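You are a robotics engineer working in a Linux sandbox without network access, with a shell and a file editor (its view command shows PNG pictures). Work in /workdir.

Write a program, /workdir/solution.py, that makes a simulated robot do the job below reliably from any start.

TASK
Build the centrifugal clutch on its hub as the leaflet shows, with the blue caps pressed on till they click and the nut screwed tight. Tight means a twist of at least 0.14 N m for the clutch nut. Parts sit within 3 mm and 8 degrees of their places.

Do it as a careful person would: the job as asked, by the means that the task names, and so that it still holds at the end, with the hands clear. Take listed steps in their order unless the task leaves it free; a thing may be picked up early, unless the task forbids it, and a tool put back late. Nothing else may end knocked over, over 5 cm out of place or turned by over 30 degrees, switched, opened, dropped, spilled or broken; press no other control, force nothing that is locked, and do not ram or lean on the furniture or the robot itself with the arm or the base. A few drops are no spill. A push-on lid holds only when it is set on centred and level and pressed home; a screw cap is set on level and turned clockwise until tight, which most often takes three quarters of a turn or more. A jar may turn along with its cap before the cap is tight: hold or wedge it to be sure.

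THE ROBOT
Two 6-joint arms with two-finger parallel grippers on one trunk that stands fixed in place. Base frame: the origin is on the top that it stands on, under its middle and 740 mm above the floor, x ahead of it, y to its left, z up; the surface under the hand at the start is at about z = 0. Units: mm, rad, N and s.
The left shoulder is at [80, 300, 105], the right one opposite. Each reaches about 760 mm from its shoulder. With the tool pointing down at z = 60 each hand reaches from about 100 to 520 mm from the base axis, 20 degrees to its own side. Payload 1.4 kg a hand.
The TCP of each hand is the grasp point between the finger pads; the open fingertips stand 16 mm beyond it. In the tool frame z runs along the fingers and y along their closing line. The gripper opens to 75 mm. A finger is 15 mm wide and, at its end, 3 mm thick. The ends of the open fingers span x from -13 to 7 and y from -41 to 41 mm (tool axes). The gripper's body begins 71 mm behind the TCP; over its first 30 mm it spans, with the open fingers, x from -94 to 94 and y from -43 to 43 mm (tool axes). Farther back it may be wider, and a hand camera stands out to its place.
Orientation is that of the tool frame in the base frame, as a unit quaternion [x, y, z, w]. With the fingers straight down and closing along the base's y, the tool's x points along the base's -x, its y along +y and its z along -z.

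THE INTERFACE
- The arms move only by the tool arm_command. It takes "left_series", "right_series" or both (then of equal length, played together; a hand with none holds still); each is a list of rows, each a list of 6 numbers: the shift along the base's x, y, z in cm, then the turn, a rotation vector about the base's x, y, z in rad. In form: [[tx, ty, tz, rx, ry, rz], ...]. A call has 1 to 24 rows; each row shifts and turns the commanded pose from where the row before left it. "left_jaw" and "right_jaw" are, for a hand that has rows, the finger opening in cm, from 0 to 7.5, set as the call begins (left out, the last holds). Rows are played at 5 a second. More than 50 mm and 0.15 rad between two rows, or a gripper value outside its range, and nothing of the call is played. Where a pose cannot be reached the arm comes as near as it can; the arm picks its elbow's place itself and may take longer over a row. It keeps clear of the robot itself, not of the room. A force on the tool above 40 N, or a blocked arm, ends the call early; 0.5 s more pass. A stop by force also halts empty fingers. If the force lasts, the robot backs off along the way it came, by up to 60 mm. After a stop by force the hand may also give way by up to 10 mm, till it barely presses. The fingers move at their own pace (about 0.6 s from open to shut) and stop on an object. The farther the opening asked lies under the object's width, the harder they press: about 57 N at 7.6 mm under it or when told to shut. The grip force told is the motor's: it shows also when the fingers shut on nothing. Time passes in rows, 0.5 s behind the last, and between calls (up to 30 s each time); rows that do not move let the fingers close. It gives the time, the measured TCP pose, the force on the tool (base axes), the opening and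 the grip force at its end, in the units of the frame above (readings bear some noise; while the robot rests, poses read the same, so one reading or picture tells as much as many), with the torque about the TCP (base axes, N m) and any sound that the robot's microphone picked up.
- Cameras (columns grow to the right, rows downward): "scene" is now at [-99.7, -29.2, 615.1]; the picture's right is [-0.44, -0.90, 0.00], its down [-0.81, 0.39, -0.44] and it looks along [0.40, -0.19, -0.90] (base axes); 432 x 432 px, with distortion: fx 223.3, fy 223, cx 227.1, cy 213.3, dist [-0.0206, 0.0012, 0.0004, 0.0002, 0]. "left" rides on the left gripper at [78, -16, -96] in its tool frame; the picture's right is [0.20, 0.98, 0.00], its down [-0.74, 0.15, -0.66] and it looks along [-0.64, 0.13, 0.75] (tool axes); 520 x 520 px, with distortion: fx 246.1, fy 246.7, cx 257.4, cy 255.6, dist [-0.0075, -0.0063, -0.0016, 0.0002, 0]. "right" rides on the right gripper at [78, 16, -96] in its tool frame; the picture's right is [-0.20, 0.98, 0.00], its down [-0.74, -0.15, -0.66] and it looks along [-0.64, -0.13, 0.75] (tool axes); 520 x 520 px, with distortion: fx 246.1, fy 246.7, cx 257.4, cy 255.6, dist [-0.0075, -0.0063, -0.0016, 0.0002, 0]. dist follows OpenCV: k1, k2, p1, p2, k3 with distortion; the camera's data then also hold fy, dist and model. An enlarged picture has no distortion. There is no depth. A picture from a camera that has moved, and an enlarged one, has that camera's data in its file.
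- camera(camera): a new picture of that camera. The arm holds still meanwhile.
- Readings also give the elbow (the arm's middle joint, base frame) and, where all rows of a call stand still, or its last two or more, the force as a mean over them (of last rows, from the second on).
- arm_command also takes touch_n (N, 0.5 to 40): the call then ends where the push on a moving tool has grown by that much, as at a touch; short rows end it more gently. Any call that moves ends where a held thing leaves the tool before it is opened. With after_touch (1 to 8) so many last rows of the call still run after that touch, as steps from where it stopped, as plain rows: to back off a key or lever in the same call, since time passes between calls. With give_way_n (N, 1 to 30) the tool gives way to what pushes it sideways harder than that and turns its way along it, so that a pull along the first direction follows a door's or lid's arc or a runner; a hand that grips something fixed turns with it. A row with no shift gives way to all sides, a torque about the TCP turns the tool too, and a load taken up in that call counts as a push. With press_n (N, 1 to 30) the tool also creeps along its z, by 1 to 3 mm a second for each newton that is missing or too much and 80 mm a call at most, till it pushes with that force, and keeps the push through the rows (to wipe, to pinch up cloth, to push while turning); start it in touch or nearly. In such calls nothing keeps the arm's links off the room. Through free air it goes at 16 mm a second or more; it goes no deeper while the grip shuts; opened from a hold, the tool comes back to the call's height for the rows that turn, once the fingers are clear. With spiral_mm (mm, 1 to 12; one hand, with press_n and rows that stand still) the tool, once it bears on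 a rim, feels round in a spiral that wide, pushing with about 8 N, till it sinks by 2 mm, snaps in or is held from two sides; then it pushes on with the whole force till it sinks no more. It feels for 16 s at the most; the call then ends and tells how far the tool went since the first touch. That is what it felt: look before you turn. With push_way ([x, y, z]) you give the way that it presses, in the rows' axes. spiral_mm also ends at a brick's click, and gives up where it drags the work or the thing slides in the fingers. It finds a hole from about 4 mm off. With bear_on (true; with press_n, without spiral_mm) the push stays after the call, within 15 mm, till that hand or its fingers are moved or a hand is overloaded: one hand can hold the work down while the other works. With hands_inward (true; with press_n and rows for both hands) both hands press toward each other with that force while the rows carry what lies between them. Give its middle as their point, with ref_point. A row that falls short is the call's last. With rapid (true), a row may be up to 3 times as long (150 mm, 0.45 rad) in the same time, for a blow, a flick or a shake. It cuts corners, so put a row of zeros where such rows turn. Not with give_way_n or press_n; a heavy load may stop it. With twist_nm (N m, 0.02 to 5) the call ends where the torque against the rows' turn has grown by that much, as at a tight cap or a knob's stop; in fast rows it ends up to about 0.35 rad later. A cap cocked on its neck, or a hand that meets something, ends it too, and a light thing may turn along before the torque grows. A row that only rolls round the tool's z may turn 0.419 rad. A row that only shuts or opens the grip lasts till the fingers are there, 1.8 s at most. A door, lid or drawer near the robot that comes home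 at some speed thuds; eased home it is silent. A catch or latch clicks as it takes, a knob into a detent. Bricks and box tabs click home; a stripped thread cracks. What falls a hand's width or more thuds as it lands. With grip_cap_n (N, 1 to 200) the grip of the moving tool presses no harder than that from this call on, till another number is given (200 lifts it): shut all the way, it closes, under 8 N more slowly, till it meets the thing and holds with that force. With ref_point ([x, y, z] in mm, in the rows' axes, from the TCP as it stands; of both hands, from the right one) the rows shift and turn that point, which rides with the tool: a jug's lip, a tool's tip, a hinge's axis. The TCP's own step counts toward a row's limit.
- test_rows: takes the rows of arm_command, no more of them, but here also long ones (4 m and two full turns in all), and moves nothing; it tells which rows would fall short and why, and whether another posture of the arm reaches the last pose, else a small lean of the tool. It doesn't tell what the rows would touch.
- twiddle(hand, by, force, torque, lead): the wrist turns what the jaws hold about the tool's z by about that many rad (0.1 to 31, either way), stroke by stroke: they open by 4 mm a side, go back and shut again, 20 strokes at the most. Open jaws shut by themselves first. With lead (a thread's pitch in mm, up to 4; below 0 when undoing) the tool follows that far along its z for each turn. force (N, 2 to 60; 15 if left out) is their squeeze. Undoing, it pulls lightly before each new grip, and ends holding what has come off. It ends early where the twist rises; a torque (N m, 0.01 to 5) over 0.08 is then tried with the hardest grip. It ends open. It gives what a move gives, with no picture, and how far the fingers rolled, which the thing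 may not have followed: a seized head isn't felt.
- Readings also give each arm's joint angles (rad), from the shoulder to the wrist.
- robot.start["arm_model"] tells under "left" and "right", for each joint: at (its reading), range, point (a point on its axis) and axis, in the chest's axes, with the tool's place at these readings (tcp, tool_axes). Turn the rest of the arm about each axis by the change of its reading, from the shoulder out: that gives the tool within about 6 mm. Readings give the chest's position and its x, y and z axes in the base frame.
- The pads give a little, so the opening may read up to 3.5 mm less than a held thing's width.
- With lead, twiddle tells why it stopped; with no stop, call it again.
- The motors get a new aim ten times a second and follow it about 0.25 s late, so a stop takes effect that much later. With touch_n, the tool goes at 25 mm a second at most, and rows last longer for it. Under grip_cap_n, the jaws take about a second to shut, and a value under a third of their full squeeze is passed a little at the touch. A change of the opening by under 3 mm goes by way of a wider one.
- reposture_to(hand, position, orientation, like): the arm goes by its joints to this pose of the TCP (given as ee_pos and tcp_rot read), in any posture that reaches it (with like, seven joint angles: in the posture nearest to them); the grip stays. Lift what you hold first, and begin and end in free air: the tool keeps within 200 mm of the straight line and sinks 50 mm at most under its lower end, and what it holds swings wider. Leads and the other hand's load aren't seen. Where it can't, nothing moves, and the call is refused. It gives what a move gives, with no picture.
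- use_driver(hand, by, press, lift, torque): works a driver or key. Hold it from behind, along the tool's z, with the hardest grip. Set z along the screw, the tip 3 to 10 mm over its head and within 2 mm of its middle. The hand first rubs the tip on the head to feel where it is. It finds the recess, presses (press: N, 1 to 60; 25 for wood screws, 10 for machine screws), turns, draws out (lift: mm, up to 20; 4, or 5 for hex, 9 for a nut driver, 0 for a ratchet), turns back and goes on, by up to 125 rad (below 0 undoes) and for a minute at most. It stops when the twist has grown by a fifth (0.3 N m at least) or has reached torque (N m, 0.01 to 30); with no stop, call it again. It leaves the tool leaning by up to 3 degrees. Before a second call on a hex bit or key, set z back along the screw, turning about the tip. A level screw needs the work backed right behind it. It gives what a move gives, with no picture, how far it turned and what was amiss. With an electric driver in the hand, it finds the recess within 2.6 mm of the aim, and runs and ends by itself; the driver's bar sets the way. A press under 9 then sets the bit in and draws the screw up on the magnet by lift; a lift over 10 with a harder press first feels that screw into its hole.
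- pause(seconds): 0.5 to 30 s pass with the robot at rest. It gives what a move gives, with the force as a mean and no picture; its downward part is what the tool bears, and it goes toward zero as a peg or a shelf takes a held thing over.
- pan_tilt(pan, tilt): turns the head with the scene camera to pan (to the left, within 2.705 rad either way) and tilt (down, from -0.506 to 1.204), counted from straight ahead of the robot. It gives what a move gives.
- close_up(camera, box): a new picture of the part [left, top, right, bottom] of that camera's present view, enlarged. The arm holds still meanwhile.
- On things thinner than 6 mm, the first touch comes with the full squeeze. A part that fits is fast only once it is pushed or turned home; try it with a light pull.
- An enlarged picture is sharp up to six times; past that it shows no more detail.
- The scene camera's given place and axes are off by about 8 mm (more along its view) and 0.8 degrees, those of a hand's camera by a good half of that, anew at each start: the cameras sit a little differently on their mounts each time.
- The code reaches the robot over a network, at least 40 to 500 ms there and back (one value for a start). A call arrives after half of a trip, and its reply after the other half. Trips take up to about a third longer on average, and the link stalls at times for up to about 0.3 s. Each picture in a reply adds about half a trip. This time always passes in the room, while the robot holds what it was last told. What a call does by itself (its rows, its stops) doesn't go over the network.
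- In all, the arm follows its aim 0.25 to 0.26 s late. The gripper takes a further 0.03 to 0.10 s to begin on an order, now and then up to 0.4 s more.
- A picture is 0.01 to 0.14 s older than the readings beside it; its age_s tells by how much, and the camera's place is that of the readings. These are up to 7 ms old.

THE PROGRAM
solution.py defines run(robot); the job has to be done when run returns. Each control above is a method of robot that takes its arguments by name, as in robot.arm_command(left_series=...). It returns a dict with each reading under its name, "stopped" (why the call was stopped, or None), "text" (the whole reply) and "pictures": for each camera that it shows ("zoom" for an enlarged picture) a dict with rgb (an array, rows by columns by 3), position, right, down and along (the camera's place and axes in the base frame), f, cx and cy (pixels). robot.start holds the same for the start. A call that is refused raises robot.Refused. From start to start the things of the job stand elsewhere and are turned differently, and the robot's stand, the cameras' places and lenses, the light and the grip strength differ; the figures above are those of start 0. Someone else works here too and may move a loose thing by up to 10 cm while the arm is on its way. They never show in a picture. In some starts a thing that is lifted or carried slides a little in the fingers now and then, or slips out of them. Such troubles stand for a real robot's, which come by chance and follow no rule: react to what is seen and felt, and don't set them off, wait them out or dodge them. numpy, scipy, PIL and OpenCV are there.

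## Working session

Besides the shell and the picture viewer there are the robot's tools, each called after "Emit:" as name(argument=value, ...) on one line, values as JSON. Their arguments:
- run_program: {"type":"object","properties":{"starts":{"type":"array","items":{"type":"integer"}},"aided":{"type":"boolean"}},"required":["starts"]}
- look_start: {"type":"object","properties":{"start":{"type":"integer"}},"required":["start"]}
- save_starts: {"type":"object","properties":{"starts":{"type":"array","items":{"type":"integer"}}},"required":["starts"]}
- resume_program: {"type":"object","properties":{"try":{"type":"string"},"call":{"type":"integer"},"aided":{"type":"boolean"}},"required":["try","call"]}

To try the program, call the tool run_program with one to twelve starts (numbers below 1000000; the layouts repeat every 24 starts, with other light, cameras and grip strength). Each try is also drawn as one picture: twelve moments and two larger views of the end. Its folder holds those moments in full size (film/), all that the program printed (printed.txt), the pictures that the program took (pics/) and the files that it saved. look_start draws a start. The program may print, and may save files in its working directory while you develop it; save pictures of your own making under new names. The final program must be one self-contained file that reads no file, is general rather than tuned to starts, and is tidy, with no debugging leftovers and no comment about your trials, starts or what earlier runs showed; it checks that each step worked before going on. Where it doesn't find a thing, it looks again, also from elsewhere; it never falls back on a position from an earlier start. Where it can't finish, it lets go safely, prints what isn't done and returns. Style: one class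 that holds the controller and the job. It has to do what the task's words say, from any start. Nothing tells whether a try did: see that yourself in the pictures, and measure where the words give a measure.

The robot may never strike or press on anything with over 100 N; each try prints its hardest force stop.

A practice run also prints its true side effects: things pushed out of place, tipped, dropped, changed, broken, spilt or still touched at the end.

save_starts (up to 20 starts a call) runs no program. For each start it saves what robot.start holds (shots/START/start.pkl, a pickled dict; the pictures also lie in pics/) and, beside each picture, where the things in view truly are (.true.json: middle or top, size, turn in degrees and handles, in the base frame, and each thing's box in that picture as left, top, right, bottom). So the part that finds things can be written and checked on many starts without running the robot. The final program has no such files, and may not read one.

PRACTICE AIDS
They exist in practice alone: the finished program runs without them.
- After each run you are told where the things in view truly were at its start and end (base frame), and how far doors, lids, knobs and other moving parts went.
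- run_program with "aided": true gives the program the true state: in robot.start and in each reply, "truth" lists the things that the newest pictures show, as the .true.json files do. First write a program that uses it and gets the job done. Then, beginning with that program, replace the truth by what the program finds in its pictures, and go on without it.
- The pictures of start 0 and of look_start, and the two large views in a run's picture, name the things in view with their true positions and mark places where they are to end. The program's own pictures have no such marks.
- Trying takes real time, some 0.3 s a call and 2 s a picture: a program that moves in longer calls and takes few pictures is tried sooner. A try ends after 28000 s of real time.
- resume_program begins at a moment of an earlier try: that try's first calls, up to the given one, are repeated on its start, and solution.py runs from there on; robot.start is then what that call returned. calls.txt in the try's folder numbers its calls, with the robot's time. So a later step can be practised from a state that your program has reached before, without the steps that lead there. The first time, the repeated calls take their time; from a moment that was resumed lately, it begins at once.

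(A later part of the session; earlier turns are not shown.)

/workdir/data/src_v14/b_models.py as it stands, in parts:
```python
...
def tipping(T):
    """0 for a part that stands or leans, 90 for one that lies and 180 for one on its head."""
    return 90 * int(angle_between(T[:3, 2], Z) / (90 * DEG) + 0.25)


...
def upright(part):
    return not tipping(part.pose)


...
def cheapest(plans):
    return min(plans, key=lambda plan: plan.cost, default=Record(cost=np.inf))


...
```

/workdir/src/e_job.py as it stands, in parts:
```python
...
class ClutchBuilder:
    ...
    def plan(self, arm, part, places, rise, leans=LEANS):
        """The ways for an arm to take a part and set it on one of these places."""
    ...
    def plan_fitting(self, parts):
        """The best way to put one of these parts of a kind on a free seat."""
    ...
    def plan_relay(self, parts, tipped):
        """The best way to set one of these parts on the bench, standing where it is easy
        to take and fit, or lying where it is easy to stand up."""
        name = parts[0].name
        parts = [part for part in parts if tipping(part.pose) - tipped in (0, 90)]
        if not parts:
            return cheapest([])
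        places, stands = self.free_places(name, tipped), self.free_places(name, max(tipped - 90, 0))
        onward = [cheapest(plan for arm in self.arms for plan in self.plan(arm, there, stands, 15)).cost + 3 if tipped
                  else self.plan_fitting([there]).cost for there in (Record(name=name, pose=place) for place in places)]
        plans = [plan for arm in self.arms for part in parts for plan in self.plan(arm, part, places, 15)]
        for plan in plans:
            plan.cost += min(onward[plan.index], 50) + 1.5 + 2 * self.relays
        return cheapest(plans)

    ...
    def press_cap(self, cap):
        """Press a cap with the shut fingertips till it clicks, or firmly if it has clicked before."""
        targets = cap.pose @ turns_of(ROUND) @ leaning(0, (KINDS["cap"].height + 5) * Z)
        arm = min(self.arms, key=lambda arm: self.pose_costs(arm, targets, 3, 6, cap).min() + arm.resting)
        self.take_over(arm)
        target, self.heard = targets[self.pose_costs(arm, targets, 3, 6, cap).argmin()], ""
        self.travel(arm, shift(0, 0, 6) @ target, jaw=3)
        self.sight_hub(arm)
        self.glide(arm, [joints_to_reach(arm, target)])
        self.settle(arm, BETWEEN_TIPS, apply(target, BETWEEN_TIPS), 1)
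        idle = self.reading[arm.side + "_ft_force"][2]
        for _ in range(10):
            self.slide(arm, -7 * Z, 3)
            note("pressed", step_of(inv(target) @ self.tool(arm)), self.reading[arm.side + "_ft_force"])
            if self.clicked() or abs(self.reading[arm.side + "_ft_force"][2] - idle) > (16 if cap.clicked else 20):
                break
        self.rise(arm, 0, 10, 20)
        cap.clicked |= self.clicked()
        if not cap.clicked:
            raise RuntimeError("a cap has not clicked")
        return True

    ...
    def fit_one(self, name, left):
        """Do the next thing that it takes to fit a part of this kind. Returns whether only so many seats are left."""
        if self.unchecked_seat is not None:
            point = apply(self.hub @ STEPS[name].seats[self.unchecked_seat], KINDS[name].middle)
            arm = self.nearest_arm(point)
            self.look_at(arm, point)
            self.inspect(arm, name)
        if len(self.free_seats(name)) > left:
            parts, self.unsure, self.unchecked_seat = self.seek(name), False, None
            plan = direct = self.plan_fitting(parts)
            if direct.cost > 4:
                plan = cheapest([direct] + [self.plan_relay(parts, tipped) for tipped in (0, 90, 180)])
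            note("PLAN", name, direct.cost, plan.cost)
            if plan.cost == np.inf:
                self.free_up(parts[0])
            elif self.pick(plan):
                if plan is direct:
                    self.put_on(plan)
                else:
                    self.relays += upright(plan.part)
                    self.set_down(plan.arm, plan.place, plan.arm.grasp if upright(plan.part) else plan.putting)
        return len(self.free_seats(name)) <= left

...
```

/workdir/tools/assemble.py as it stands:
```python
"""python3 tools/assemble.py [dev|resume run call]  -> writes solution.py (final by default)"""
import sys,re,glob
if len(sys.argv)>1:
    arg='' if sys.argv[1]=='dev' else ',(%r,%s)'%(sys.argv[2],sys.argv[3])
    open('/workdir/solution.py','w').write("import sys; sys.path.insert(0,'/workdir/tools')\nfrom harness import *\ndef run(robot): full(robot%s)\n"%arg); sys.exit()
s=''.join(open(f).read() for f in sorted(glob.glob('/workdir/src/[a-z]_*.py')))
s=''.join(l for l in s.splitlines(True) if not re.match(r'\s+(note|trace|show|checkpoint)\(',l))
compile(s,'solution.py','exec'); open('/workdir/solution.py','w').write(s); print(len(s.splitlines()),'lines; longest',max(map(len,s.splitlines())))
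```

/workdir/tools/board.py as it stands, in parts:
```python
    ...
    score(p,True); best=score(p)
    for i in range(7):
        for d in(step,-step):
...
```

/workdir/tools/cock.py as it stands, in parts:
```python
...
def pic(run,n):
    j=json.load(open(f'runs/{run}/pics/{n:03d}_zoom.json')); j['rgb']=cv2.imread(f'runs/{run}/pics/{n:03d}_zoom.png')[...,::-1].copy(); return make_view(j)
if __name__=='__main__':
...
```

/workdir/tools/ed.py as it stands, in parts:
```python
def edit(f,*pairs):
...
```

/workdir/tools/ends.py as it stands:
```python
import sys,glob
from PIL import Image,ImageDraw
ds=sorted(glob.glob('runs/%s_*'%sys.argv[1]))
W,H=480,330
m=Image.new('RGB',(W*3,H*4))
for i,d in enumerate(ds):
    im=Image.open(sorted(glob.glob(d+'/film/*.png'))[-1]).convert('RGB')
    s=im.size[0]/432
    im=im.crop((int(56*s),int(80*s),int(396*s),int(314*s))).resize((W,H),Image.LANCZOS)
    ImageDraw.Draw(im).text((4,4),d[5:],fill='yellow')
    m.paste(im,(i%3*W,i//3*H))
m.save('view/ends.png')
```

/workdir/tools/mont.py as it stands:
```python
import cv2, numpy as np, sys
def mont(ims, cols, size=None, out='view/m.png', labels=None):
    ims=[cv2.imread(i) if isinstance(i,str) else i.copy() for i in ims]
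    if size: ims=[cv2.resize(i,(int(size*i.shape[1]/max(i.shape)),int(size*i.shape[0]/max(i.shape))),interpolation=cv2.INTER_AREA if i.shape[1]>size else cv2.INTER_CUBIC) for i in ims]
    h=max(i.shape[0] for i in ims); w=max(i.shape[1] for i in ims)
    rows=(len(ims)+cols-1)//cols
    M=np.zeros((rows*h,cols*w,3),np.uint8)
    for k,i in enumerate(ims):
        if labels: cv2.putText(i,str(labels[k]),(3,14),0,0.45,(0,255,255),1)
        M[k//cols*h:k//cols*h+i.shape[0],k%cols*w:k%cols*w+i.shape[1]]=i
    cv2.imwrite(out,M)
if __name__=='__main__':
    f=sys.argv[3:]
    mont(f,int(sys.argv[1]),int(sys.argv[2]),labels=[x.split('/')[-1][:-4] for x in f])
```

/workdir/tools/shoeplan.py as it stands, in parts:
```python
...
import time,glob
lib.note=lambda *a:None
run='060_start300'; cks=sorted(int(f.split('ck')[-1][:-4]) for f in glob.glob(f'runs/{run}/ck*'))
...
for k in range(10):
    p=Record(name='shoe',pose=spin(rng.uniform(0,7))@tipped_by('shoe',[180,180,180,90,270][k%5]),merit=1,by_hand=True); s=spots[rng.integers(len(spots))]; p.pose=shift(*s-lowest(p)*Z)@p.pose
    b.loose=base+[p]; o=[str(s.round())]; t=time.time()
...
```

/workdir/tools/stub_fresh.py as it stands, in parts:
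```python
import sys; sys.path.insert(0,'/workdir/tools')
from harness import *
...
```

View /workdir/view/m.png

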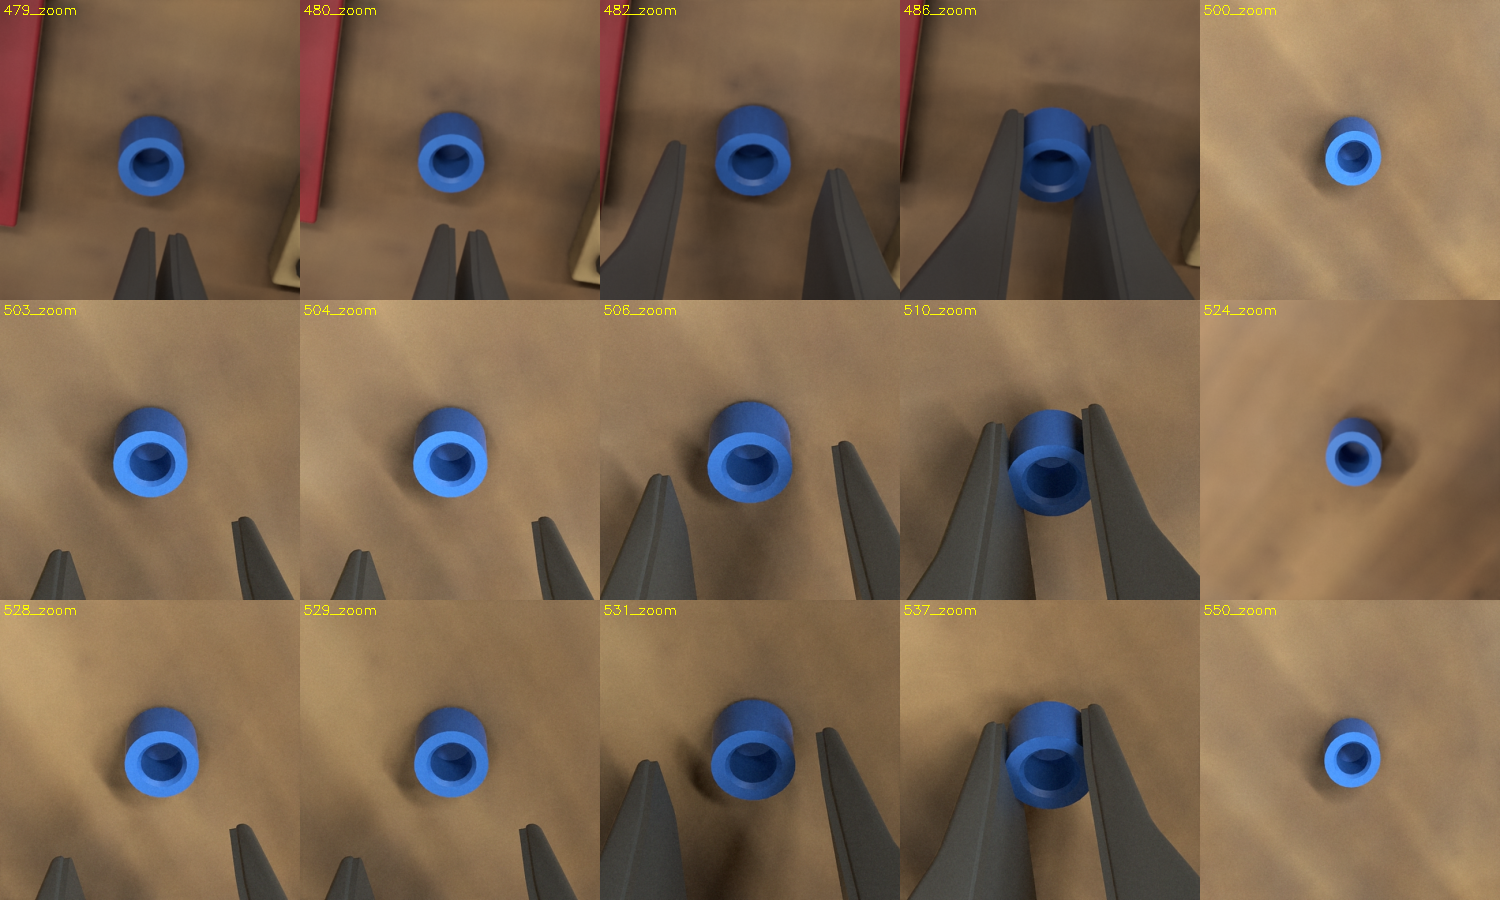

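```bash
cd /workdir && python3 - <<'EOF'
import sys; sys.path.insert(0,'/workdir/tools')
from ed import edit
edit('src/e_job.py',
('''        onward = [cheapest(plan for arm''','''        plans = [plan for arm in self.arms for part in parts'''),
'''        onward = [cheapest(plan for arm in self.arms for plan in self.plan(arm, there, stands, 15)).cost if tipped
                  else self.plan_fitting([there]).cost for there in (Record(name=name, pose=place) for place in places)]
''',
'''            plan.cost += min(onward[plan.index], 50) + 1.5 + 2 * self.relays
''','''            plan.cost += min(onward[plan.index], 50) + 1.5 + 3 * (tipped / 90) ** 2
            plan.cost += 2 * self.relays * (tipping(plan.part.pose) == tipped)  # no shifting about for ever
''',
'''self.relays += upright(plan.part)''','''self.relays += tipping(plan.part.pose) == tipping(plan.place)''')
s=open('tools/shoeplan.py').read()
s=s.replace("'shoe'","NAME").replace("lib.note=","NAME=sys.argv[1]\nlib.note=").replace("cks[8])","cks[{'shoe':8,'cap':12,'bush':2,'bearing':13}[NAME]])").replace("[180,180,180,90,270][k%5]","{'shoe':[180,180,180,90,270],'cap':[180,180,180,90,90]}.get(NAME,[90]*5)[k%5]").replace("range(10)","range(7)")
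open('tools/shoeplan.py','w').write(s)
EOF
(python3 tools/shoeplan.py cap > /tmp/a.txt &) ; python3 tools/shoeplan.py shoe | sed 's/(low[^)]*)//g'; sleep 5; sed 's/(low[^)]*)//g' /tmp/a.txt; awk '{printf "%s%s", ($1%50==0?" ["$1"]":""), ($4=="camera"?"K":substr($4,1,1))}' runs/074_start358/calls.txt | cut -c1-560; echo; ls runs/074_start358/pics | grep png | sort -n | awk -F_ '$1>=215 && $1<420' | tr '\n' ' ' | sed 's/_zoom.png//g; s/.png//g'
```

```text
[305.77  66.94   0.  ] [0]
[434. 187.   0.] 180>90 l 8.0  90>0 r 5.4  fit 3.7 11s
[474.  67.   0.] 180>90 r 4.8  90>0 r 4.4  fit 2.8 14s
[134. 147.   0.] 180>180 l 14.9  180>90 r 4.8  90>0 r 4.3  fit 2.8 20s
[154.  27.   0.] 90>0 l 4.6  fit 2.8 9s
[134. 167.   0.] 90>0 l 4.9  fit 3.0 11s
[174.  67.   0.] 180>90 l 6.4  90>0 r 4.4  fit 2.8 16s
[454. 167.   0.] 180>180 l 14.9  180>90 r 4.8  90>0 r 4.3  fit 2.8 19s
[305.77  66.94   0.  ] [1]
[434. -73.   0.] 180>90 r 6.8  90>0 l 3.5  fit 0.9 26s
[474.  27.   0.] 180>90 r 7.5  90>0 l 4.1  fit 0.9 26s
[154. -33.   0.] 180>90 r 6.7  90>0 l 3.7  fit 0.9 28s
[153. 267.   0.] 90>90 l 16.4  90>0 r 3.5  fit 0.9 9s
[154.   7.   0.] 90>0 r 3.4  fit 0.9 5s
ccaapKpKcccccccKccccccccccccccccccccccacacacaaaac [50]acaccaaaaaaaaaaaccacacaaacacaccaaaaaacctacatcaaaac [100]taaaaaacacaaaaacacaccaaaaaaaccacacaaacacaccaaaaaac [150]caacacacaaaaaacacaccaaaaaaaaaaaccacacaaacaacaccaaa [200]aaaaaaaaccaaaccacaaaaacaccaccaaaaaaccaccacaaaacaac [250]caccaaaaaaaaaaaccaaaaaaaaaaccaaaaaaccaaaaaaaaaaaac [300]ccaKccccccccccccccccccccccaccacaaacaccaccaaaaaaaaa [350]aacctaaccatcaaaactaaaaaaccacaaacaaccaccaaaaaaccaca [400]aaKccccccccccccccccccccccacacaaaacaaaaaaKccccccccc [450]cccccccccccccaKccccccacacaaaacaccaccaaaaaccaccacaa [500]ac

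218 220 221 234 235 240 241 243 249 251 252 255 256 263 264 266 267 270 275 278 279 282 283 296 297 308 309 317 318 332 333 334 337_scene 338 339 340 341 342 343 344 345 346 347 348 349 350 351 352 353 354 355 356 357 358 359 362 363 365 369 371 372 374 375 388 389 393 394 397 403 411 412 414 418 
```

```bash
cd /workdir && P=runs/074_start358/pics; python3 tools/mont.py 5 300 $P/{275,278,282,283,296,297,308,309,317,318,332,333,334,388,389}_zoom.png; tail -2 /tmp/a.txt | sed 's/(low[^)]*)//g'
```

```text
[153. 267.   0.] 90>90 l 16.4  90>0 r 3.5  fit 0.9 9s
[154.   7.   0.] 90>0 r 3.4  fit 0.9 5s
```

View /workdir/view/m.png

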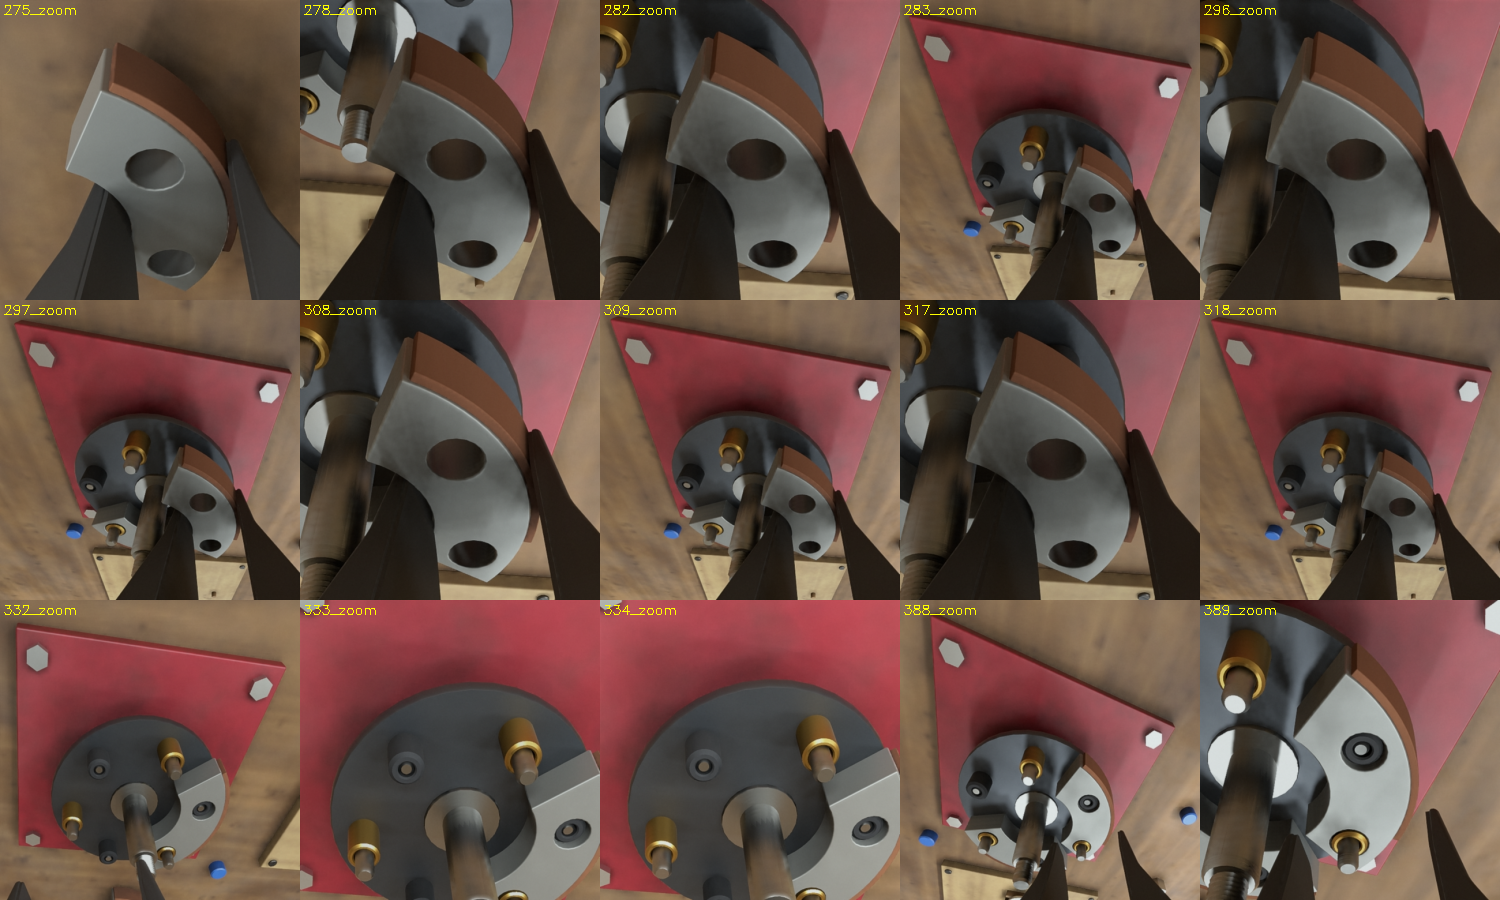

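```bash
cd /workdir && sed 's/(low[^)]*)//g' /tmp/a.txt | tail -3; pkill -f shoeplan; python3 tools/assemble.py && cp -r src data/src_v15 && cp solution.py data/solution_v15.py
```

```text
[154. -33.   0.] 180>90 r 6.7  90>0 l 3.7  fit 0.9 28s
[153. 267.   0.] 90>90 l 16.4  90>0 r 3.5  fit 0.9 9s
[154.   7.   0.] 90>0 r 3.4  fit 0.9 5s
2008 lines; longest 120
```

Emit:
run_program(starts=[372,365,360,361,362,363,364,366,367,368,369,370])

```text
start 372: the program ran to its end; ended at 1122 s after 784 calls; force stops 0; side effects: none; picture: runs/075_start372/film.png
truly, at the start (base frame, mm): clutch shoe middle [137.0, 31.0, 8.0], turned -158.0 degrees; rubber damper middle [289.0, 313.0, 16.0], turned -23.0 degrees; clutch shoe middle [448.0, 138.0, 8.0], turned -111.0 degrees; bronze pivot bush middle [309.0, 157.0, 6.0], turned -175.0 degrees; rubber damper middle [414.0, 303.0, 7.0], turned -119.0 degrees; clutch shoe middle [502.0, -182.0, 8.0], turned 54.0 degrees; side plate middle [229.0, -111.0, 6.0], turned -133.0 degrees; needle bearing middle [395.0, -46.0, 24.0], turned 72.0 degrees; sprocket drum middle [374.0, -333.0, 24.0], turned 41.0 degrees; thrust washer middle [316.0, 240.0, 16.0], turned -95.0 degrees; blue retaining cap middle [360.0, 167.0, 5.0], turned 103.0 degrees; blue retaining cap middle [271.0, 440.0, 5.0], turned -164.0 degrees; clutch nut middle [340.0, -52.0, 8.0], turned 73.0 degrees; clutch leaflet middle [615.0, 130.0, 133.0], turned -90.0 degrees; cylinder head middle [445.0, -555.0, 12.0], turned -90.0 degrees; gasket set carton middle [675.0, -430.0, 55.0], turned -94.0 degrees
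truly, at the end (base frame, mm): clutch shoe middle [313.0, 102.0, 47.0], turned 30.0 degrees; clutch shoe middle [280.0, 57.0, 47.0], turned 150.0 degrees; clutch shoe middle [337.0, 51.0, 47.0], turned -90.0 degrees; side plate middle [310.0, 70.0, 61.0], turned -89.0 degrees; sprocket drum middle [311.0, 70.0, 65.0], turned 134.0 degrees; thrust washer middle [310.0, 70.0, 91.0], turned 171.0 degrees; blue retaining cap middle [337.0, 96.0, 64.0], turned 85.0 degrees; blue retaining cap middle [319.0, 34.0, 63.0], turned 109.0 degrees; blue retaining cap middle [274.0, 80.0, 63.0], turned -137.0 degrees; clutch nut middle [310.0, 70.0, 100.0], turned 142.0 degrees
Trying again: the right arm was stopped: stopped in row 9 (right hand): the held thing left the tool; the commanded pose is now the measured one.
Trying again: the left arm was stopped: stopped in row 8 (left hand): the held thing left the tool; the commanded pose is now the measured one.
Trying again: the left arm was stopped: stopped in row 9 (left hand): the held thing left the tool; the commanded pose is now the measured one.
The clutch is built.

start 365: the program ran to its end; ended at 918 s after 654 calls; force stops 0; side effects: none; picture: runs/075_start365/film.png
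truly, at the start (base frame, mm): rubber damper middle [420.0, 238.0, 7.0], turned 68.0 degrees; clutch shoe middle [442.0, 20.0, 8.0], turned 41.0 degrees; bronze pivot bush middle [358.0, 280.0, 17.0], turned 82.0 degrees; clutch shoe middle [143.0, 3.0, 8.0], turned -4.0 degrees; clutch shoe middle [125.0, -128.0, 8.0], turned 173.0 degrees; side plate middle [228.0, -375.0, 6.0], turned 85.0 degrees; needle bearing middle [224.0, 62.0, 24.0], turned 63.0 degrees; sprocket drum middle [370.0, -339.0, 24.0], turned 118.0 degrees; thrust washer middle [306.0, 181.0, 15.0], turned -68.0 degrees; blue retaining cap middle [360.0, 353.0, 5.0], turned 176.0 degrees; clutch nut middle [422.0, 125.0, 8.0], turned -105.0 degrees; hand cleaner tin middle [665.0, 370.0, 50.0], turned -100.0 degrees; clutch leaflet middle [608.0, -27.0, 133.0], turned -93.0 degrees; gasket set carton middle [675.0, -530.0, 55.0], turned -94.0 degrees; cylinder head middle [445.0, -655.0, 12.0], turned -90.0 degrees; rusty recoil spring middle [570.0, 620.0, 7.0], turned -90.0 degrees
truly, at the end (base frame, mm): rubber damper middle [301.0, 7.0, 46.0], turned 65.0 degrees; bronze pivot bush middle [337.0, -4.0, 47.0], turned 29.0 degrees; sprocket drum middle [310.0, -31.0, 65.0], turned 164.0 degrees; thrust washer middle [309.0, -30.0, 91.0], turned -146.0 degrees; blue retaining cap middle [337.0, -4.0, 63.0], turned -129.0 degrees; clutch nut middle [310.0, -30.0, 100.0], turned -76.0 degrees
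Trying again: the right arm was stopped: stopped in row 5 (right hand): the held thing left the tool; the commanded pose is now the measured one.
The clutch is built.

start 360: the program ran to its end; ended at 1132 s after 683 calls; force stops 0; side effects: none; picture: runs/075_start360/film.png
truly, at the start (base frame, mm): clutch shoe middle [165.0, -340.0, 8.0], turned -107.0 degrees; clutch shoe middle [434.0, -150.0, 8.0], turned 77.0 degrees; clutch shoe middle [249.0, -364.0, 8.0], turned -4.0 degrees; side plate middle [129.0, -520.0, 6.0], turned 174.0 degrees; needle bearing middle [311.0, -258.0, 24.0], turned 56.0 degrees; sprocket drum middle [451.0, -295.0, 24.0], turned 9.0 degrees; thrust washer middle [313.0, 38.0, 16.0], turned -103.0 degrees; blue retaining cap middle [106.0, 170.0, 5.0], turned 134.0 degrees; clutch nut middle [264.0, -263.0, 8.0], turned 19.0 degrees; hand cleaner tin middle [665.0, 270.0, 50.0], turned -100.0 degrees; clutch leaflet middle [629.0, -130.0, 133.0], turned -90.0 degrees; rusty recoil spring middle [570.0, 520.0, 7.0], turned -90.0 degrees; scrap tray middle [170.0, 515.0, 14.0], turned -90.0 degrees; gasket set carton middle [675.0, -630.0, 55.0], turned -94.0 degrees
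truly, at the end (base frame, mm): sprocket drum middle [310.0, -131.0, 65.0], turned 14.0 degrees; thrust washer middle [310.0, -130.0, 91.0], turned 77.0 degrees; clutch nut middle [310.0, -130.0, 100.0], turned 148.0 degrees
Trying again: the right arm was stopped: stopped in row 14 (right hand): the held thing left the tool; the commanded pose is now the measured one.
The clutch is built.

start 361: the program ran to its end; ended at 830 s after 582 calls; force stops 0; side effects: none; picture: runs/075_start361/film.png
truly, at the start (base frame, mm): rubber damper middle [490.0, 273.0, 7.0], turned -43.0 degrees; clutch shoe middle [446.0, 13.0, 8.0], turned -15.0 degrees; rubber damper middle [346.0, 141.0, 15.0], turned -12.0 degrees; clutch shoe middle [462.0, -85.0, 8.0], turned 162.0 degrees; rubber damper middle [437.0, 255.0, 7.0], turned -130.0 degrees; clutch shoe middle [129.0, 13.0, 8.0], turned -135.0 degrees; side plate middle [234.0, -325.0, 6.0], turned -159.0 degrees; needle bearing middle [292.0, -126.0, 24.0], turned 54.0 degrees; sprocket drum middle [411.0, -319.0, 24.0], turned -8.0 degrees; thrust washer middle [354.0, 241.0, 11.0], turned -88.0 degrees; blue retaining cap middle [438.0, 174.0, 5.0], turned 81.0 degrees; blue retaining cap middle [496.0, 235.0, 5.0], turned -71.0 degrees; clutch nut middle [273.0, -52.0, 8.0], turned 117.0 degrees; cylinder head middle [445.0, -555.0, 12.0], turned -90.0 degrees; gasket set carton middle [675.0, -430.0, 55.0], turned -94.0 degrees; copper head gasket middle [258.0, -560.0, 18.0], turned -90.0 degrees
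truly, at the end (base frame, mm): rubber damper middle [301.0, 107.0, 46.0], turned 49.0 degrees; rubber damper middle [346.0, 59.0, 46.0], turned -45.0 degrees; rubber damper middle [283.0, 44.0, 46.0], turned -168.0 degrees; sprocket drum middle [310.0, 70.0, 65.0], turned 74.0 degrees; thrust washer middle [311.0, 70.0, 91.0], turned -156.0 degrees; blue retaining cap middle [319.0, 34.0, 63.0], turned 24.0 degrees; blue retaining cap middle [337.0, 96.0, 64.0], turned 82.0 degrees; clutch nut middle [310.0, 70.0, 100.0], turned -166.0 degrees
The clutch is built.

start 362: the program ran to its end; ended at 1252 s after 720 calls; force stops 0; side effects: none; picture: runs/075_start362/film.png
truly, at the start (base frame, mm): bronze pivot bush middle [422.0, 202.0, 8.0], turned -131.0 degrees; clutch shoe middle [81.0, -75.0, 8.0], turned -159.0 degrees; bronze pivot bush middle [265.0, 275.0, 6.0], turned -179.0 degrees; clutch shoe middle [395.0, -185.0, 8.0], turned -13.0 degrees; bronze pivot bush middle [50.0, 134.0, 8.0], turned 67.0 degrees; clutch shoe middle [382.0, -96.0, 8.0], turned 113.0 degrees; side plate middle [174.0, -496.0, 6.0], turned -164.0 degrees; needle bearing middle [428.0, -3.0, 24.0], turned -49.0 degrees; sprocket drum middle [359.0, -447.0, 24.0], turned -98.0 degrees; thrust washer middle [228.0, 92.0, 16.0], turned -87.0 degrees; blue retaining cap middle [345.0, 96.0, 5.0], turned -16.0 degrees; blue retaining cap middle [415.0, 163.0, 5.0], turned 127.0 degrees; clutch nut middle [278.0, 133.0, 17.0], turned -48.0 degrees; clutch leaflet middle [562.0, -137.0, 133.0], turned -91.0 degrees; hand cleaner tin middle [615.0, 320.0, 50.0], turned -100.0 degrees; rusty recoil spring middle [520.0, 570.0, 7.0], turned -90.0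 degrees
truly, at the end (base frame, mm): rubber damper middle [296.0, -91.0, 46.0], turned 135.0 degrees; bronze pivot bush middle [269.0, -116.0, 47.0], turned 0.0 degrees; rubber damper middle [251.0, -43.0, 46.0], turned -106.0 degrees; clutch shoe middle [263.0, -48.0, 47.0], turned 29.0 degrees; needle bearing middle [260.0, -80.0, 65.0], turned -95.0 degrees; sprocket drum middle [260.0, -81.0, 65.0], turned 14.0 degrees; thrust washer middle [260.0, -79.0, 91.0], turned 14.0 degrees; blue retaining cap middle [287.0, -54.0, 63.0], turned -90.0 degrees; blue retaining cap middle [269.0, -116.0, 63.0], turned 174.0 degrees; blue retaining cap middle [224.0, -70.0, 63.0], turned -30.0 degrees; clutch nut middle [260.0, -80.0, 100.0], turned -62.0 degrees
The clutch is built.

start 363: the program ran to its end; ended at 766 s after 590 calls; force stops 0; side effects: none; picture: runs/075_start363/film.png
truly, at the start (base frame, mm): bronze pivot bush middle [469.0, 302.0, 8.0], turned -119.0 degrees; clutch shoe middle [161.0, 61.0, 8.0], turned -128.0 degrees; bronze pivot bush middle [377.0, 289.0, 8.0], turned 11.0 degrees; clutch shoe middle [439.0, 219.0, 8.0], turned -52.0 degrees; bronze pivot bush middle [359.0, 116.0, 16.0], turned 139.0 degrees; clutch shoe middle [400.0, 19.0, 8.0], turned 89.0 degrees; side plate middle [146.0, -103.0, 6.0], turned -102.0 degrees; needle bearing middle [319.0, 576.0, 24.0], turned -157.0 degrees; sprocket drum middle [458.0, -172.0, 24.0], turned 43.0 degrees; thrust washer middle [333.0, 348.0, 11.0], turned -112.0 degrees; blue retaining cap middle [430.0, 354.0, 5.0], turned -75.0 degrees; blue retaining cap middle [309.0, 402.0, 14.0], turned -84.0 degrees; clutch nut middle [486.0, 437.0, 8.0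], turned -46.0 degrees; thick head washer middle [345.0, -443.0, 19.0], turned -90.0 degrees; cylinder head middle [445.0, -455.0, 12.0], turned -90.0 degrees; thick head washer middle [345.0, -491.0, 19.0], turned -90.0 degrees
truly, at the end (base frame, mm): rubber damper middle [301.0, 207.0, 46.0], turned 93.0 degrees; bronze pivot bush middle [337.0, 196.0, 47.0], turned -108.0 degrees; clutch shoe middle [313.0, 201.0, 47.0], turned 28.0 degrees; bronze pivot bush middle [274.0, 180.0, 47.0], turned 69.0 degrees; rubber damper middle [346.0, 159.0, 46.0], turned -92.0 degrees; sprocket drum middle [310.0, 170.0, 65.0], turned 104.0 degrees; thrust washer middle [310.0, 171.0, 91.0], turned 171.0 degrees; clutch nut middle [310.0, 170.0, 100.0], turned -17.0 degrees
The clutch is built.

start 364: the program ran to its end; ended at 1043 s after 683 calls; force stops 0; side effects: none; picture: runs/075_start364/film.png
truly, at the start (base frame, mm): bronze pivot bush middle [244.0, -540.0, 8.0], turned 84.0 degrees; rubber damper middle [533.0, -561.0, 16.0], turned 14.0 degrees; clutch shoe middle [412.0, -479.0, 8.0], turned -98.0 degrees; rubber damper middle [330.0, -599.0, 7.0], turned -86.0 degrees; clutch shoe middle [527.0, -364.0, 8.0], turned 177.0 degrees; bronze pivot bush middle [453.0, -560.0, 17.0], turned 60.0 degrees; rubber damper middle [257.0, -418.0, 15.0], turned 164.0 degrees; clutch shoe middle [311.0, -233.0, 8.0], turned -28.0 degrees; side plate middle [341.0, -41.0, 6.0], turned -81.0 degrees; needle bearing middle [631.0, -353.0, 24.0], turned -59.0 degrees; sprocket drum middle [-46.0, -181.0, 24.0], turned -67.0 degrees; thrust washer middle [500.0, -506.0, 11.0], turned 107.0 degrees; blue retaining cap middle [261.0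, -498.0, 5.0], turned 52.0 degrees; blue retaining cap middle [143.0, -465.0, 5.0], turned 27.0 degrees; blue retaining cap middle [177.0, -399.0, 5.0], turned -47.0 degrees; clutch nut middle [725.0, -522.0, 8.0], turned 8.0 degrees
truly, at the end (base frame, mm): sprocket drum middle [325.0, -410.0, 65.0], turned 89.0 degrees; thrust washer middle [325.0, -410.0, 91.0], turned -134.0 degrees; clutch nut middle [325.0, -410.0, 100.0], turned 28.0 degrees
The clutch is built.

start 366: the program ran to its end; ended at 946 s after 644 calls; force stops 0; side effects: none; picture: runs/075_start366/film.png
truly, at the start (base frame, mm): bronze pivot bush middle [324.0, 267.0, 8.0], turned 84.0 degrees; clutch shoe middle [166.0, -59.0, 8.0], turned -35.0 degrees; bronze pivot bush middle [438.0, 107.0, 8.0], turned 79.0 degrees; rubber damper middle [418.0, -76.0, 7.0], turned -89.0 degrees; clutch shoe middle [159.0, -163.0, 8.0], turned 2.0 degrees; bronze pivot bush middle [296.0, -255.0, 8.0], turned -61.0 degrees; clutch shoe middle [468.0, -191.0, 8.0], turned -38.0 degrees; side plate middle [213.0, -448.0, 6.0], turned -131.0 degrees; needle bearing middle [469.0, -11.0, 24.0], turned 22.0 degrees; sprocket drum middle [390.0, -397.0, 24.0], turned -130.0 degrees; thrust washer middle [275.0, 34.0, 16.0], turned -95.0 degrees; blue retaining cap middle [469.0, 163.0, 5.0], turned -75.0 degrees; clutch nut middle [330.0, 110.0, 17.0], turned -32.0 degrees; hand cleaner tin middle [665.0, 270.0, 50.0], turned -100.0 degrees; clutch leaflet middle [629.0, -130.0, 133.0], turned -90.0 degrees; rusty recoil spring middle [570.0, 520.0, 7.0], turned -90.0 degrees
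truly, at the end (base frame, mm): bronze pivot bush middle [274.0, -120.0, 47.0], turned -80.0 degrees; bronze pivot bush middle [337.0, -104.0, 47.0], turned 58.0 degrees; sprocket drum middle [310.0, -130.0, 65.0], turned -106.0 degrees; thrust washer middle [310.0, -129.0, 91.0], turned -14.0 degrees; blue retaining cap middle [319.0, -166.0, 63.0], turned -111.0 degrees; clutch nut middle [310.0, -130.0, 100.0], turned 35.0 degrees
The clutch is built.

start 367: the program ran to its end; ended at 970 s after 696 calls; force stops 1, the hardest at 40 N; side effects: none; picture: runs/075_start367/film.png
truly, at the start (base frame, mm): rubber damper middle [343.0, 192.0, 16.0], turned -172.0 degrees; clutch shoe middle [167.0, -109.0, 8.0], turned -148.0 degrees; clutch shoe middle [446.0, -37.0, 8.0], turned 164.0 degrees; clutch shoe middle [405.0, -194.0, 8.0], turned 31.0 degrees; needle bearing middle [448.0, 123.0, 24.0], turned 12.0 degrees; sprocket drum middle [532.0, -397.0, 24.0], turned 85.0 degrees; thrust washer middle [342.0, 108.0, 11.0], turned -76.0 degrees; blue retaining cap middle [471.0, -183.0, 5.0], turned 116.0 degrees; clutch nut middle [63.0, 165.0, 8.0], turned -70.0 degrees; hand cleaner tin middle [665.0, 320.0, 50.0], turned -100.0 degrees; clutch leaflet middle [616.0, -67.0, 133.0], turned -88.0 degrees; rusty recoil spring middle [570.0, 570.0, 7.0], turned -90.0 degrees; scrap tray middle [170.0, 565.0, 14.0], turned -90.0 degrees; gasket set carton middle [675.0, -580.0, 55.0], turned -94.0 degrees; cylinder head middle [445.0, -705.0, 12.0], turned -90.0 degrees; copper head gasket middle [258.0, -710.0, 18.0], turned -90.0 degrees
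truly, at the end (base frame, mm): bronze pivot bush middle [274.0, -70.0, 47.0], turned -75.0 degrees; rubber damper middle [301.0, -43.0, 46.0], turned -153.0 degrees; clutch shoe middle [280.0, -93.0, 47.0], turned 151.0 degrees; bronze pivot bush middle [337.0, -54.0, 47.0], turned -110.0 degrees; rubber damper middle [283.0, -106.0, 46.0], turned -156.0 degrees; clutch shoe middle [337.0, -99.0, 47.0], turned -90.0 degrees; side plate middle [310.0, -80.0, 61.0], turned 30.0 degrees; needle bearing middle [310.0, -80.0, 65.0], turned -25.0 degrees; sprocket drum middle [310.0, -79.0, 65.0], turned 105.0 degrees; thrust washer middle [311.0, -80.0, 91.0], turned -132.0 degrees; blue retaining cap middle [319.0, -116.0, 63.0], turned 67.0 degrees; blue retaining cap middle [337.0, -54.0, 63.0], turned 172.0 degrees; clutch nut middle [310.0, -80.0, 100.0], turned 162.0 degrees
Trying again: the right arm was stopped: stopped in row 1 (right hand): the force on the tool passed its limit at 40 N (the readings are from after the stop); the commanded pose is now the measured one.
The clutch is built.

start 368: the program ran to its end; ended at 932 s after 715 calls; force stops 0; side effects: none; picture: runs/075_start368/film.png
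truly, at the start (base frame, mm): clutch shoe middle [116.0, -147.0, 8.0], turned 97.0 degrees; rubber damper middle [470.0, 89.0, 7.0], turned 102.0 degrees; clutch shoe middle [290.0, -242.0, 8.0], turned 131.0 degrees; clutch shoe middle [347.0, -415.0, 8.0], turned 50.0 degrees; side plate middle [201.0, -364.0, 6.0], turned 2.0 degrees; needle bearing middle [140.0, 122.0, 24.0], turned -28.0 degrees; sprocket drum middle [427.0, -201.0, 24.0], turned -107.0 degrees; thrust washer middle [249.0, 86.0, 11.0], turned -86.0 degrees; clutch nut middle [328.0, 321.0, 8.0], turned 18.0 degrees; hand cleaner tin middle [665.0, 320.0, 50.0], turned -100.0 degrees; clutch leaflet middle [615.0, -68.0, 133.0], turned -92.0 degrees; rusty recoil spring middle [570.0, 570.0, 7.0], turned -90.0 degrees; scrap tray middle [170.0, 565.0, 14.0], turned -90.0 degrees; gasket set carton middle [675.0, -580.0, 55.0], turned -94.0 degrees; cylinder head middle [445.0, -705.0, 12.0], turned -90.0 degrees
truly, at the end (base frame, mm): rubber damper middle [301.0, -43.0, 46.0], turned -106.0 degrees; sprocket drum middle [310.0, -81.0, 65.0], turned -137.0 degrees; thrust washer middle [310.0, -81.0, 91.0], turned -161.0 degrees; clutch nut middle [310.0, -80.0, 100.0], turned 45.0 degrees
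The clutch is built.

start 369: the program ran to its end; ended at 1074 s after 821 calls; force stops 0; side effects: none; picture: runs/075_start369/film.png
truly, at the start (base frame, mm): rubber damper middle [411.0, 148.0, 7.0], turned 27.0 degrees; clutch shoe middle [444.0, -29.0, 8.0], turned 7.0 degrees; bronze pivot bush middle [468.0, 144.0, 8.0], turned -96.0 degrees; clutch shoe middle [260.0, -73.0, 8.0], turned -53.0 degrees; rubber damper middle [449.0, 41.0, 7.0], turned -128.0 degrees; clutch shoe middle [352.0, -77.0, 8.0], turned 19.0 degrees; side plate middle [157.0, -189.0, 6.0], turned 77.0 degrees; needle bearing middle [225.0, 134.0, 24.0], turned -80.0 degrees; sprocket drum middle [393.0, -267.0, 24.0], turned 21.0 degrees; thrust washer middle [316.0, 277.0, 11.0], turned -68.0 degrees; blue retaining cap middle [510.0, 323.0, 5.0], turned -167.0 degrees; blue retaining cap middle [412.0, 83.0, 5.0], turned -101.0 degrees; clutch nut middle [192.0, 281.0, 8.0], turned 176.0 degrees; cylinder head middle [445.0, -555.0, 12.0], turned -90.0 degrees; clutch leaflet middle [602.0, 60.0, 133.0], turned -91.0 degrees; gasket set carton middle [675.0, -430.0, 55.0], turned -94.0 degrees
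truly, at the end (base frame, mm): clutch shoe middle [337.0, 51.0, 47.0], turned -90.0 degrees; clutch shoe middle [280.0, 57.0, 47.0], turned 150.0 degrees; side plate middle [310.0, 71.0, 61.0], turned 150.0 degrees; needle bearing middle [310.0, 70.0, 65.0], turned -76.0 degrees; sprocket drum middle [310.0, 70.0, 65.0], turned 104.0 degrees; thrust washer middle [309.0, 70.0, 91.0], turned 146.0 degrees; blue retaining cap middle [319.0, 34.0, 63.0], turned 56.0 degrees; blue retaining cap middle [274.0, 80.0, 63.0], turned 48.0 degrees; clutch nut middle [310.0, 70.0, 100.0], turned -161.0 degrees
Trying again: the left arm was stopped: stopped in row 8 (left hand): the held thing left the tool; the commanded pose is now the measured one.
Trying again: the right arm was stopped: stopped in row 10 (right hand): the held thing left the tool; the commanded pose is now the measured one.
The clutch is built.

start 370: the program ran to its end; ended at 5494 s after 3229 calls; force stops 0; side effects: none; picture: runs/075_start370/film.png
truly, at the start (base frame, mm): clutch shoe middle [154.0, -160.0, 8.0], turned -44.0 degrees; clutch shoe middle [459.0, -140.0, 8.0], turned -123.0 degrees; clutch shoe middle [422.0, -346.0, 8.0], turned 49.0 degrees; side plate middle [295.0, -337.0, 6.0], turned 13.0 degrees; needle bearing middle [52.0, -85.0, 24.0], turned -8.0 degrees; sprocket drum middle [356.0, -524.0, 24.0], turned 59.0 degrees; thrust washer middle [291.0, 57.0, 11.0], turned -73.0 degrees; blue retaining cap middle [489.0, -51.0, 5.0], turned 128.0 degrees; clutch nut middle [342.0, 62.0, 17.0], turned 69.0 degrees; hand cleaner tin middle [665.0, 270.0, 50.0], turned -100.0 degrees; clutch leaflet middle [629.0, -130.0, 133.0], turned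 -90.0 degrees; rusty recoil spring middle [570.0, 520.0, 7.0], turned -90.0 degrees; scrap tray middle [170.0, 515.0, 14.0], turned -90.0 degrees; gasket set carton middle [675.0, -630.0, 55.0], turned -94.0 degrees
truly, at the end (base frame, mm): clutch shoe middle [280.0, -143.0, 47.0], turned 149.0 degrees; clutch shoe middle [337.0, -150.0, 47.0], turned -90.0 degrees; clutch shoe middle [313.0, -98.0, 47.0], turned 27.0 degrees; side plate middle [310.0, -130.0, 61.0], turned 30.0 degrees; needle bearing middle [52.0, -85.0, 24.0], turned -8.0 degrees; sprocket drum middle [356.0, -524.0, 24.0], turned 59.0 degrees; thrust washer middle [291.0, 57.0, 11.0], turned -73.0 degrees; clutch nut middle [342.0, 62.0, 17.0], turned 69.0 degrees
Trying again: the bush is not where it was seen.
Trying again: the cap is not seen on its seat.
Trying again: no cap is to be seen.
Trying again: no cap is to be seen.
Trying again: no cap is to be seen.
Trying again: no cap is to be seen.
Trying again: no cap is to be seen.
Trying again: the left arm would meet the robot's body.
Trying again: no cap is to be seen.
Trying again: no cap is to be seen.
Trying again: no cap is to be seen.
Trying again: no cap is to be seen.
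Trying again: no cap is to be seen.
Trying again: the left arm would meet the robot's body.
Trying again: no cap is to be seen.
Trying again: no cap is to be seen.
Trying again: no cap is to be seen.
Trying again: the right arm would meet the robot's body.
Not done: 1 x cap not fitted; 1 x bearing not fitted; 1 x drum not fitted; 1 x washer not fitted; 1 x nut not fitted.
```

```bash
cd /workdir && cmp solution.py data/solution_v15.py && echo same && python3 -m py_compile solution.py && grep -nE "open\(|np\.load|pickle|imwrite|\.save\(|truth" solution.py | head; timeout 100 python3 tools/ends.py 075; ls -la view/ends.png
```

```text
same
729:# What makes an arm's readings differ from the truth: offsets of the six joints, and small steps
-rw-r--r-- 1 agent agent 1524011 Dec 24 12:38 view/ends.png
```

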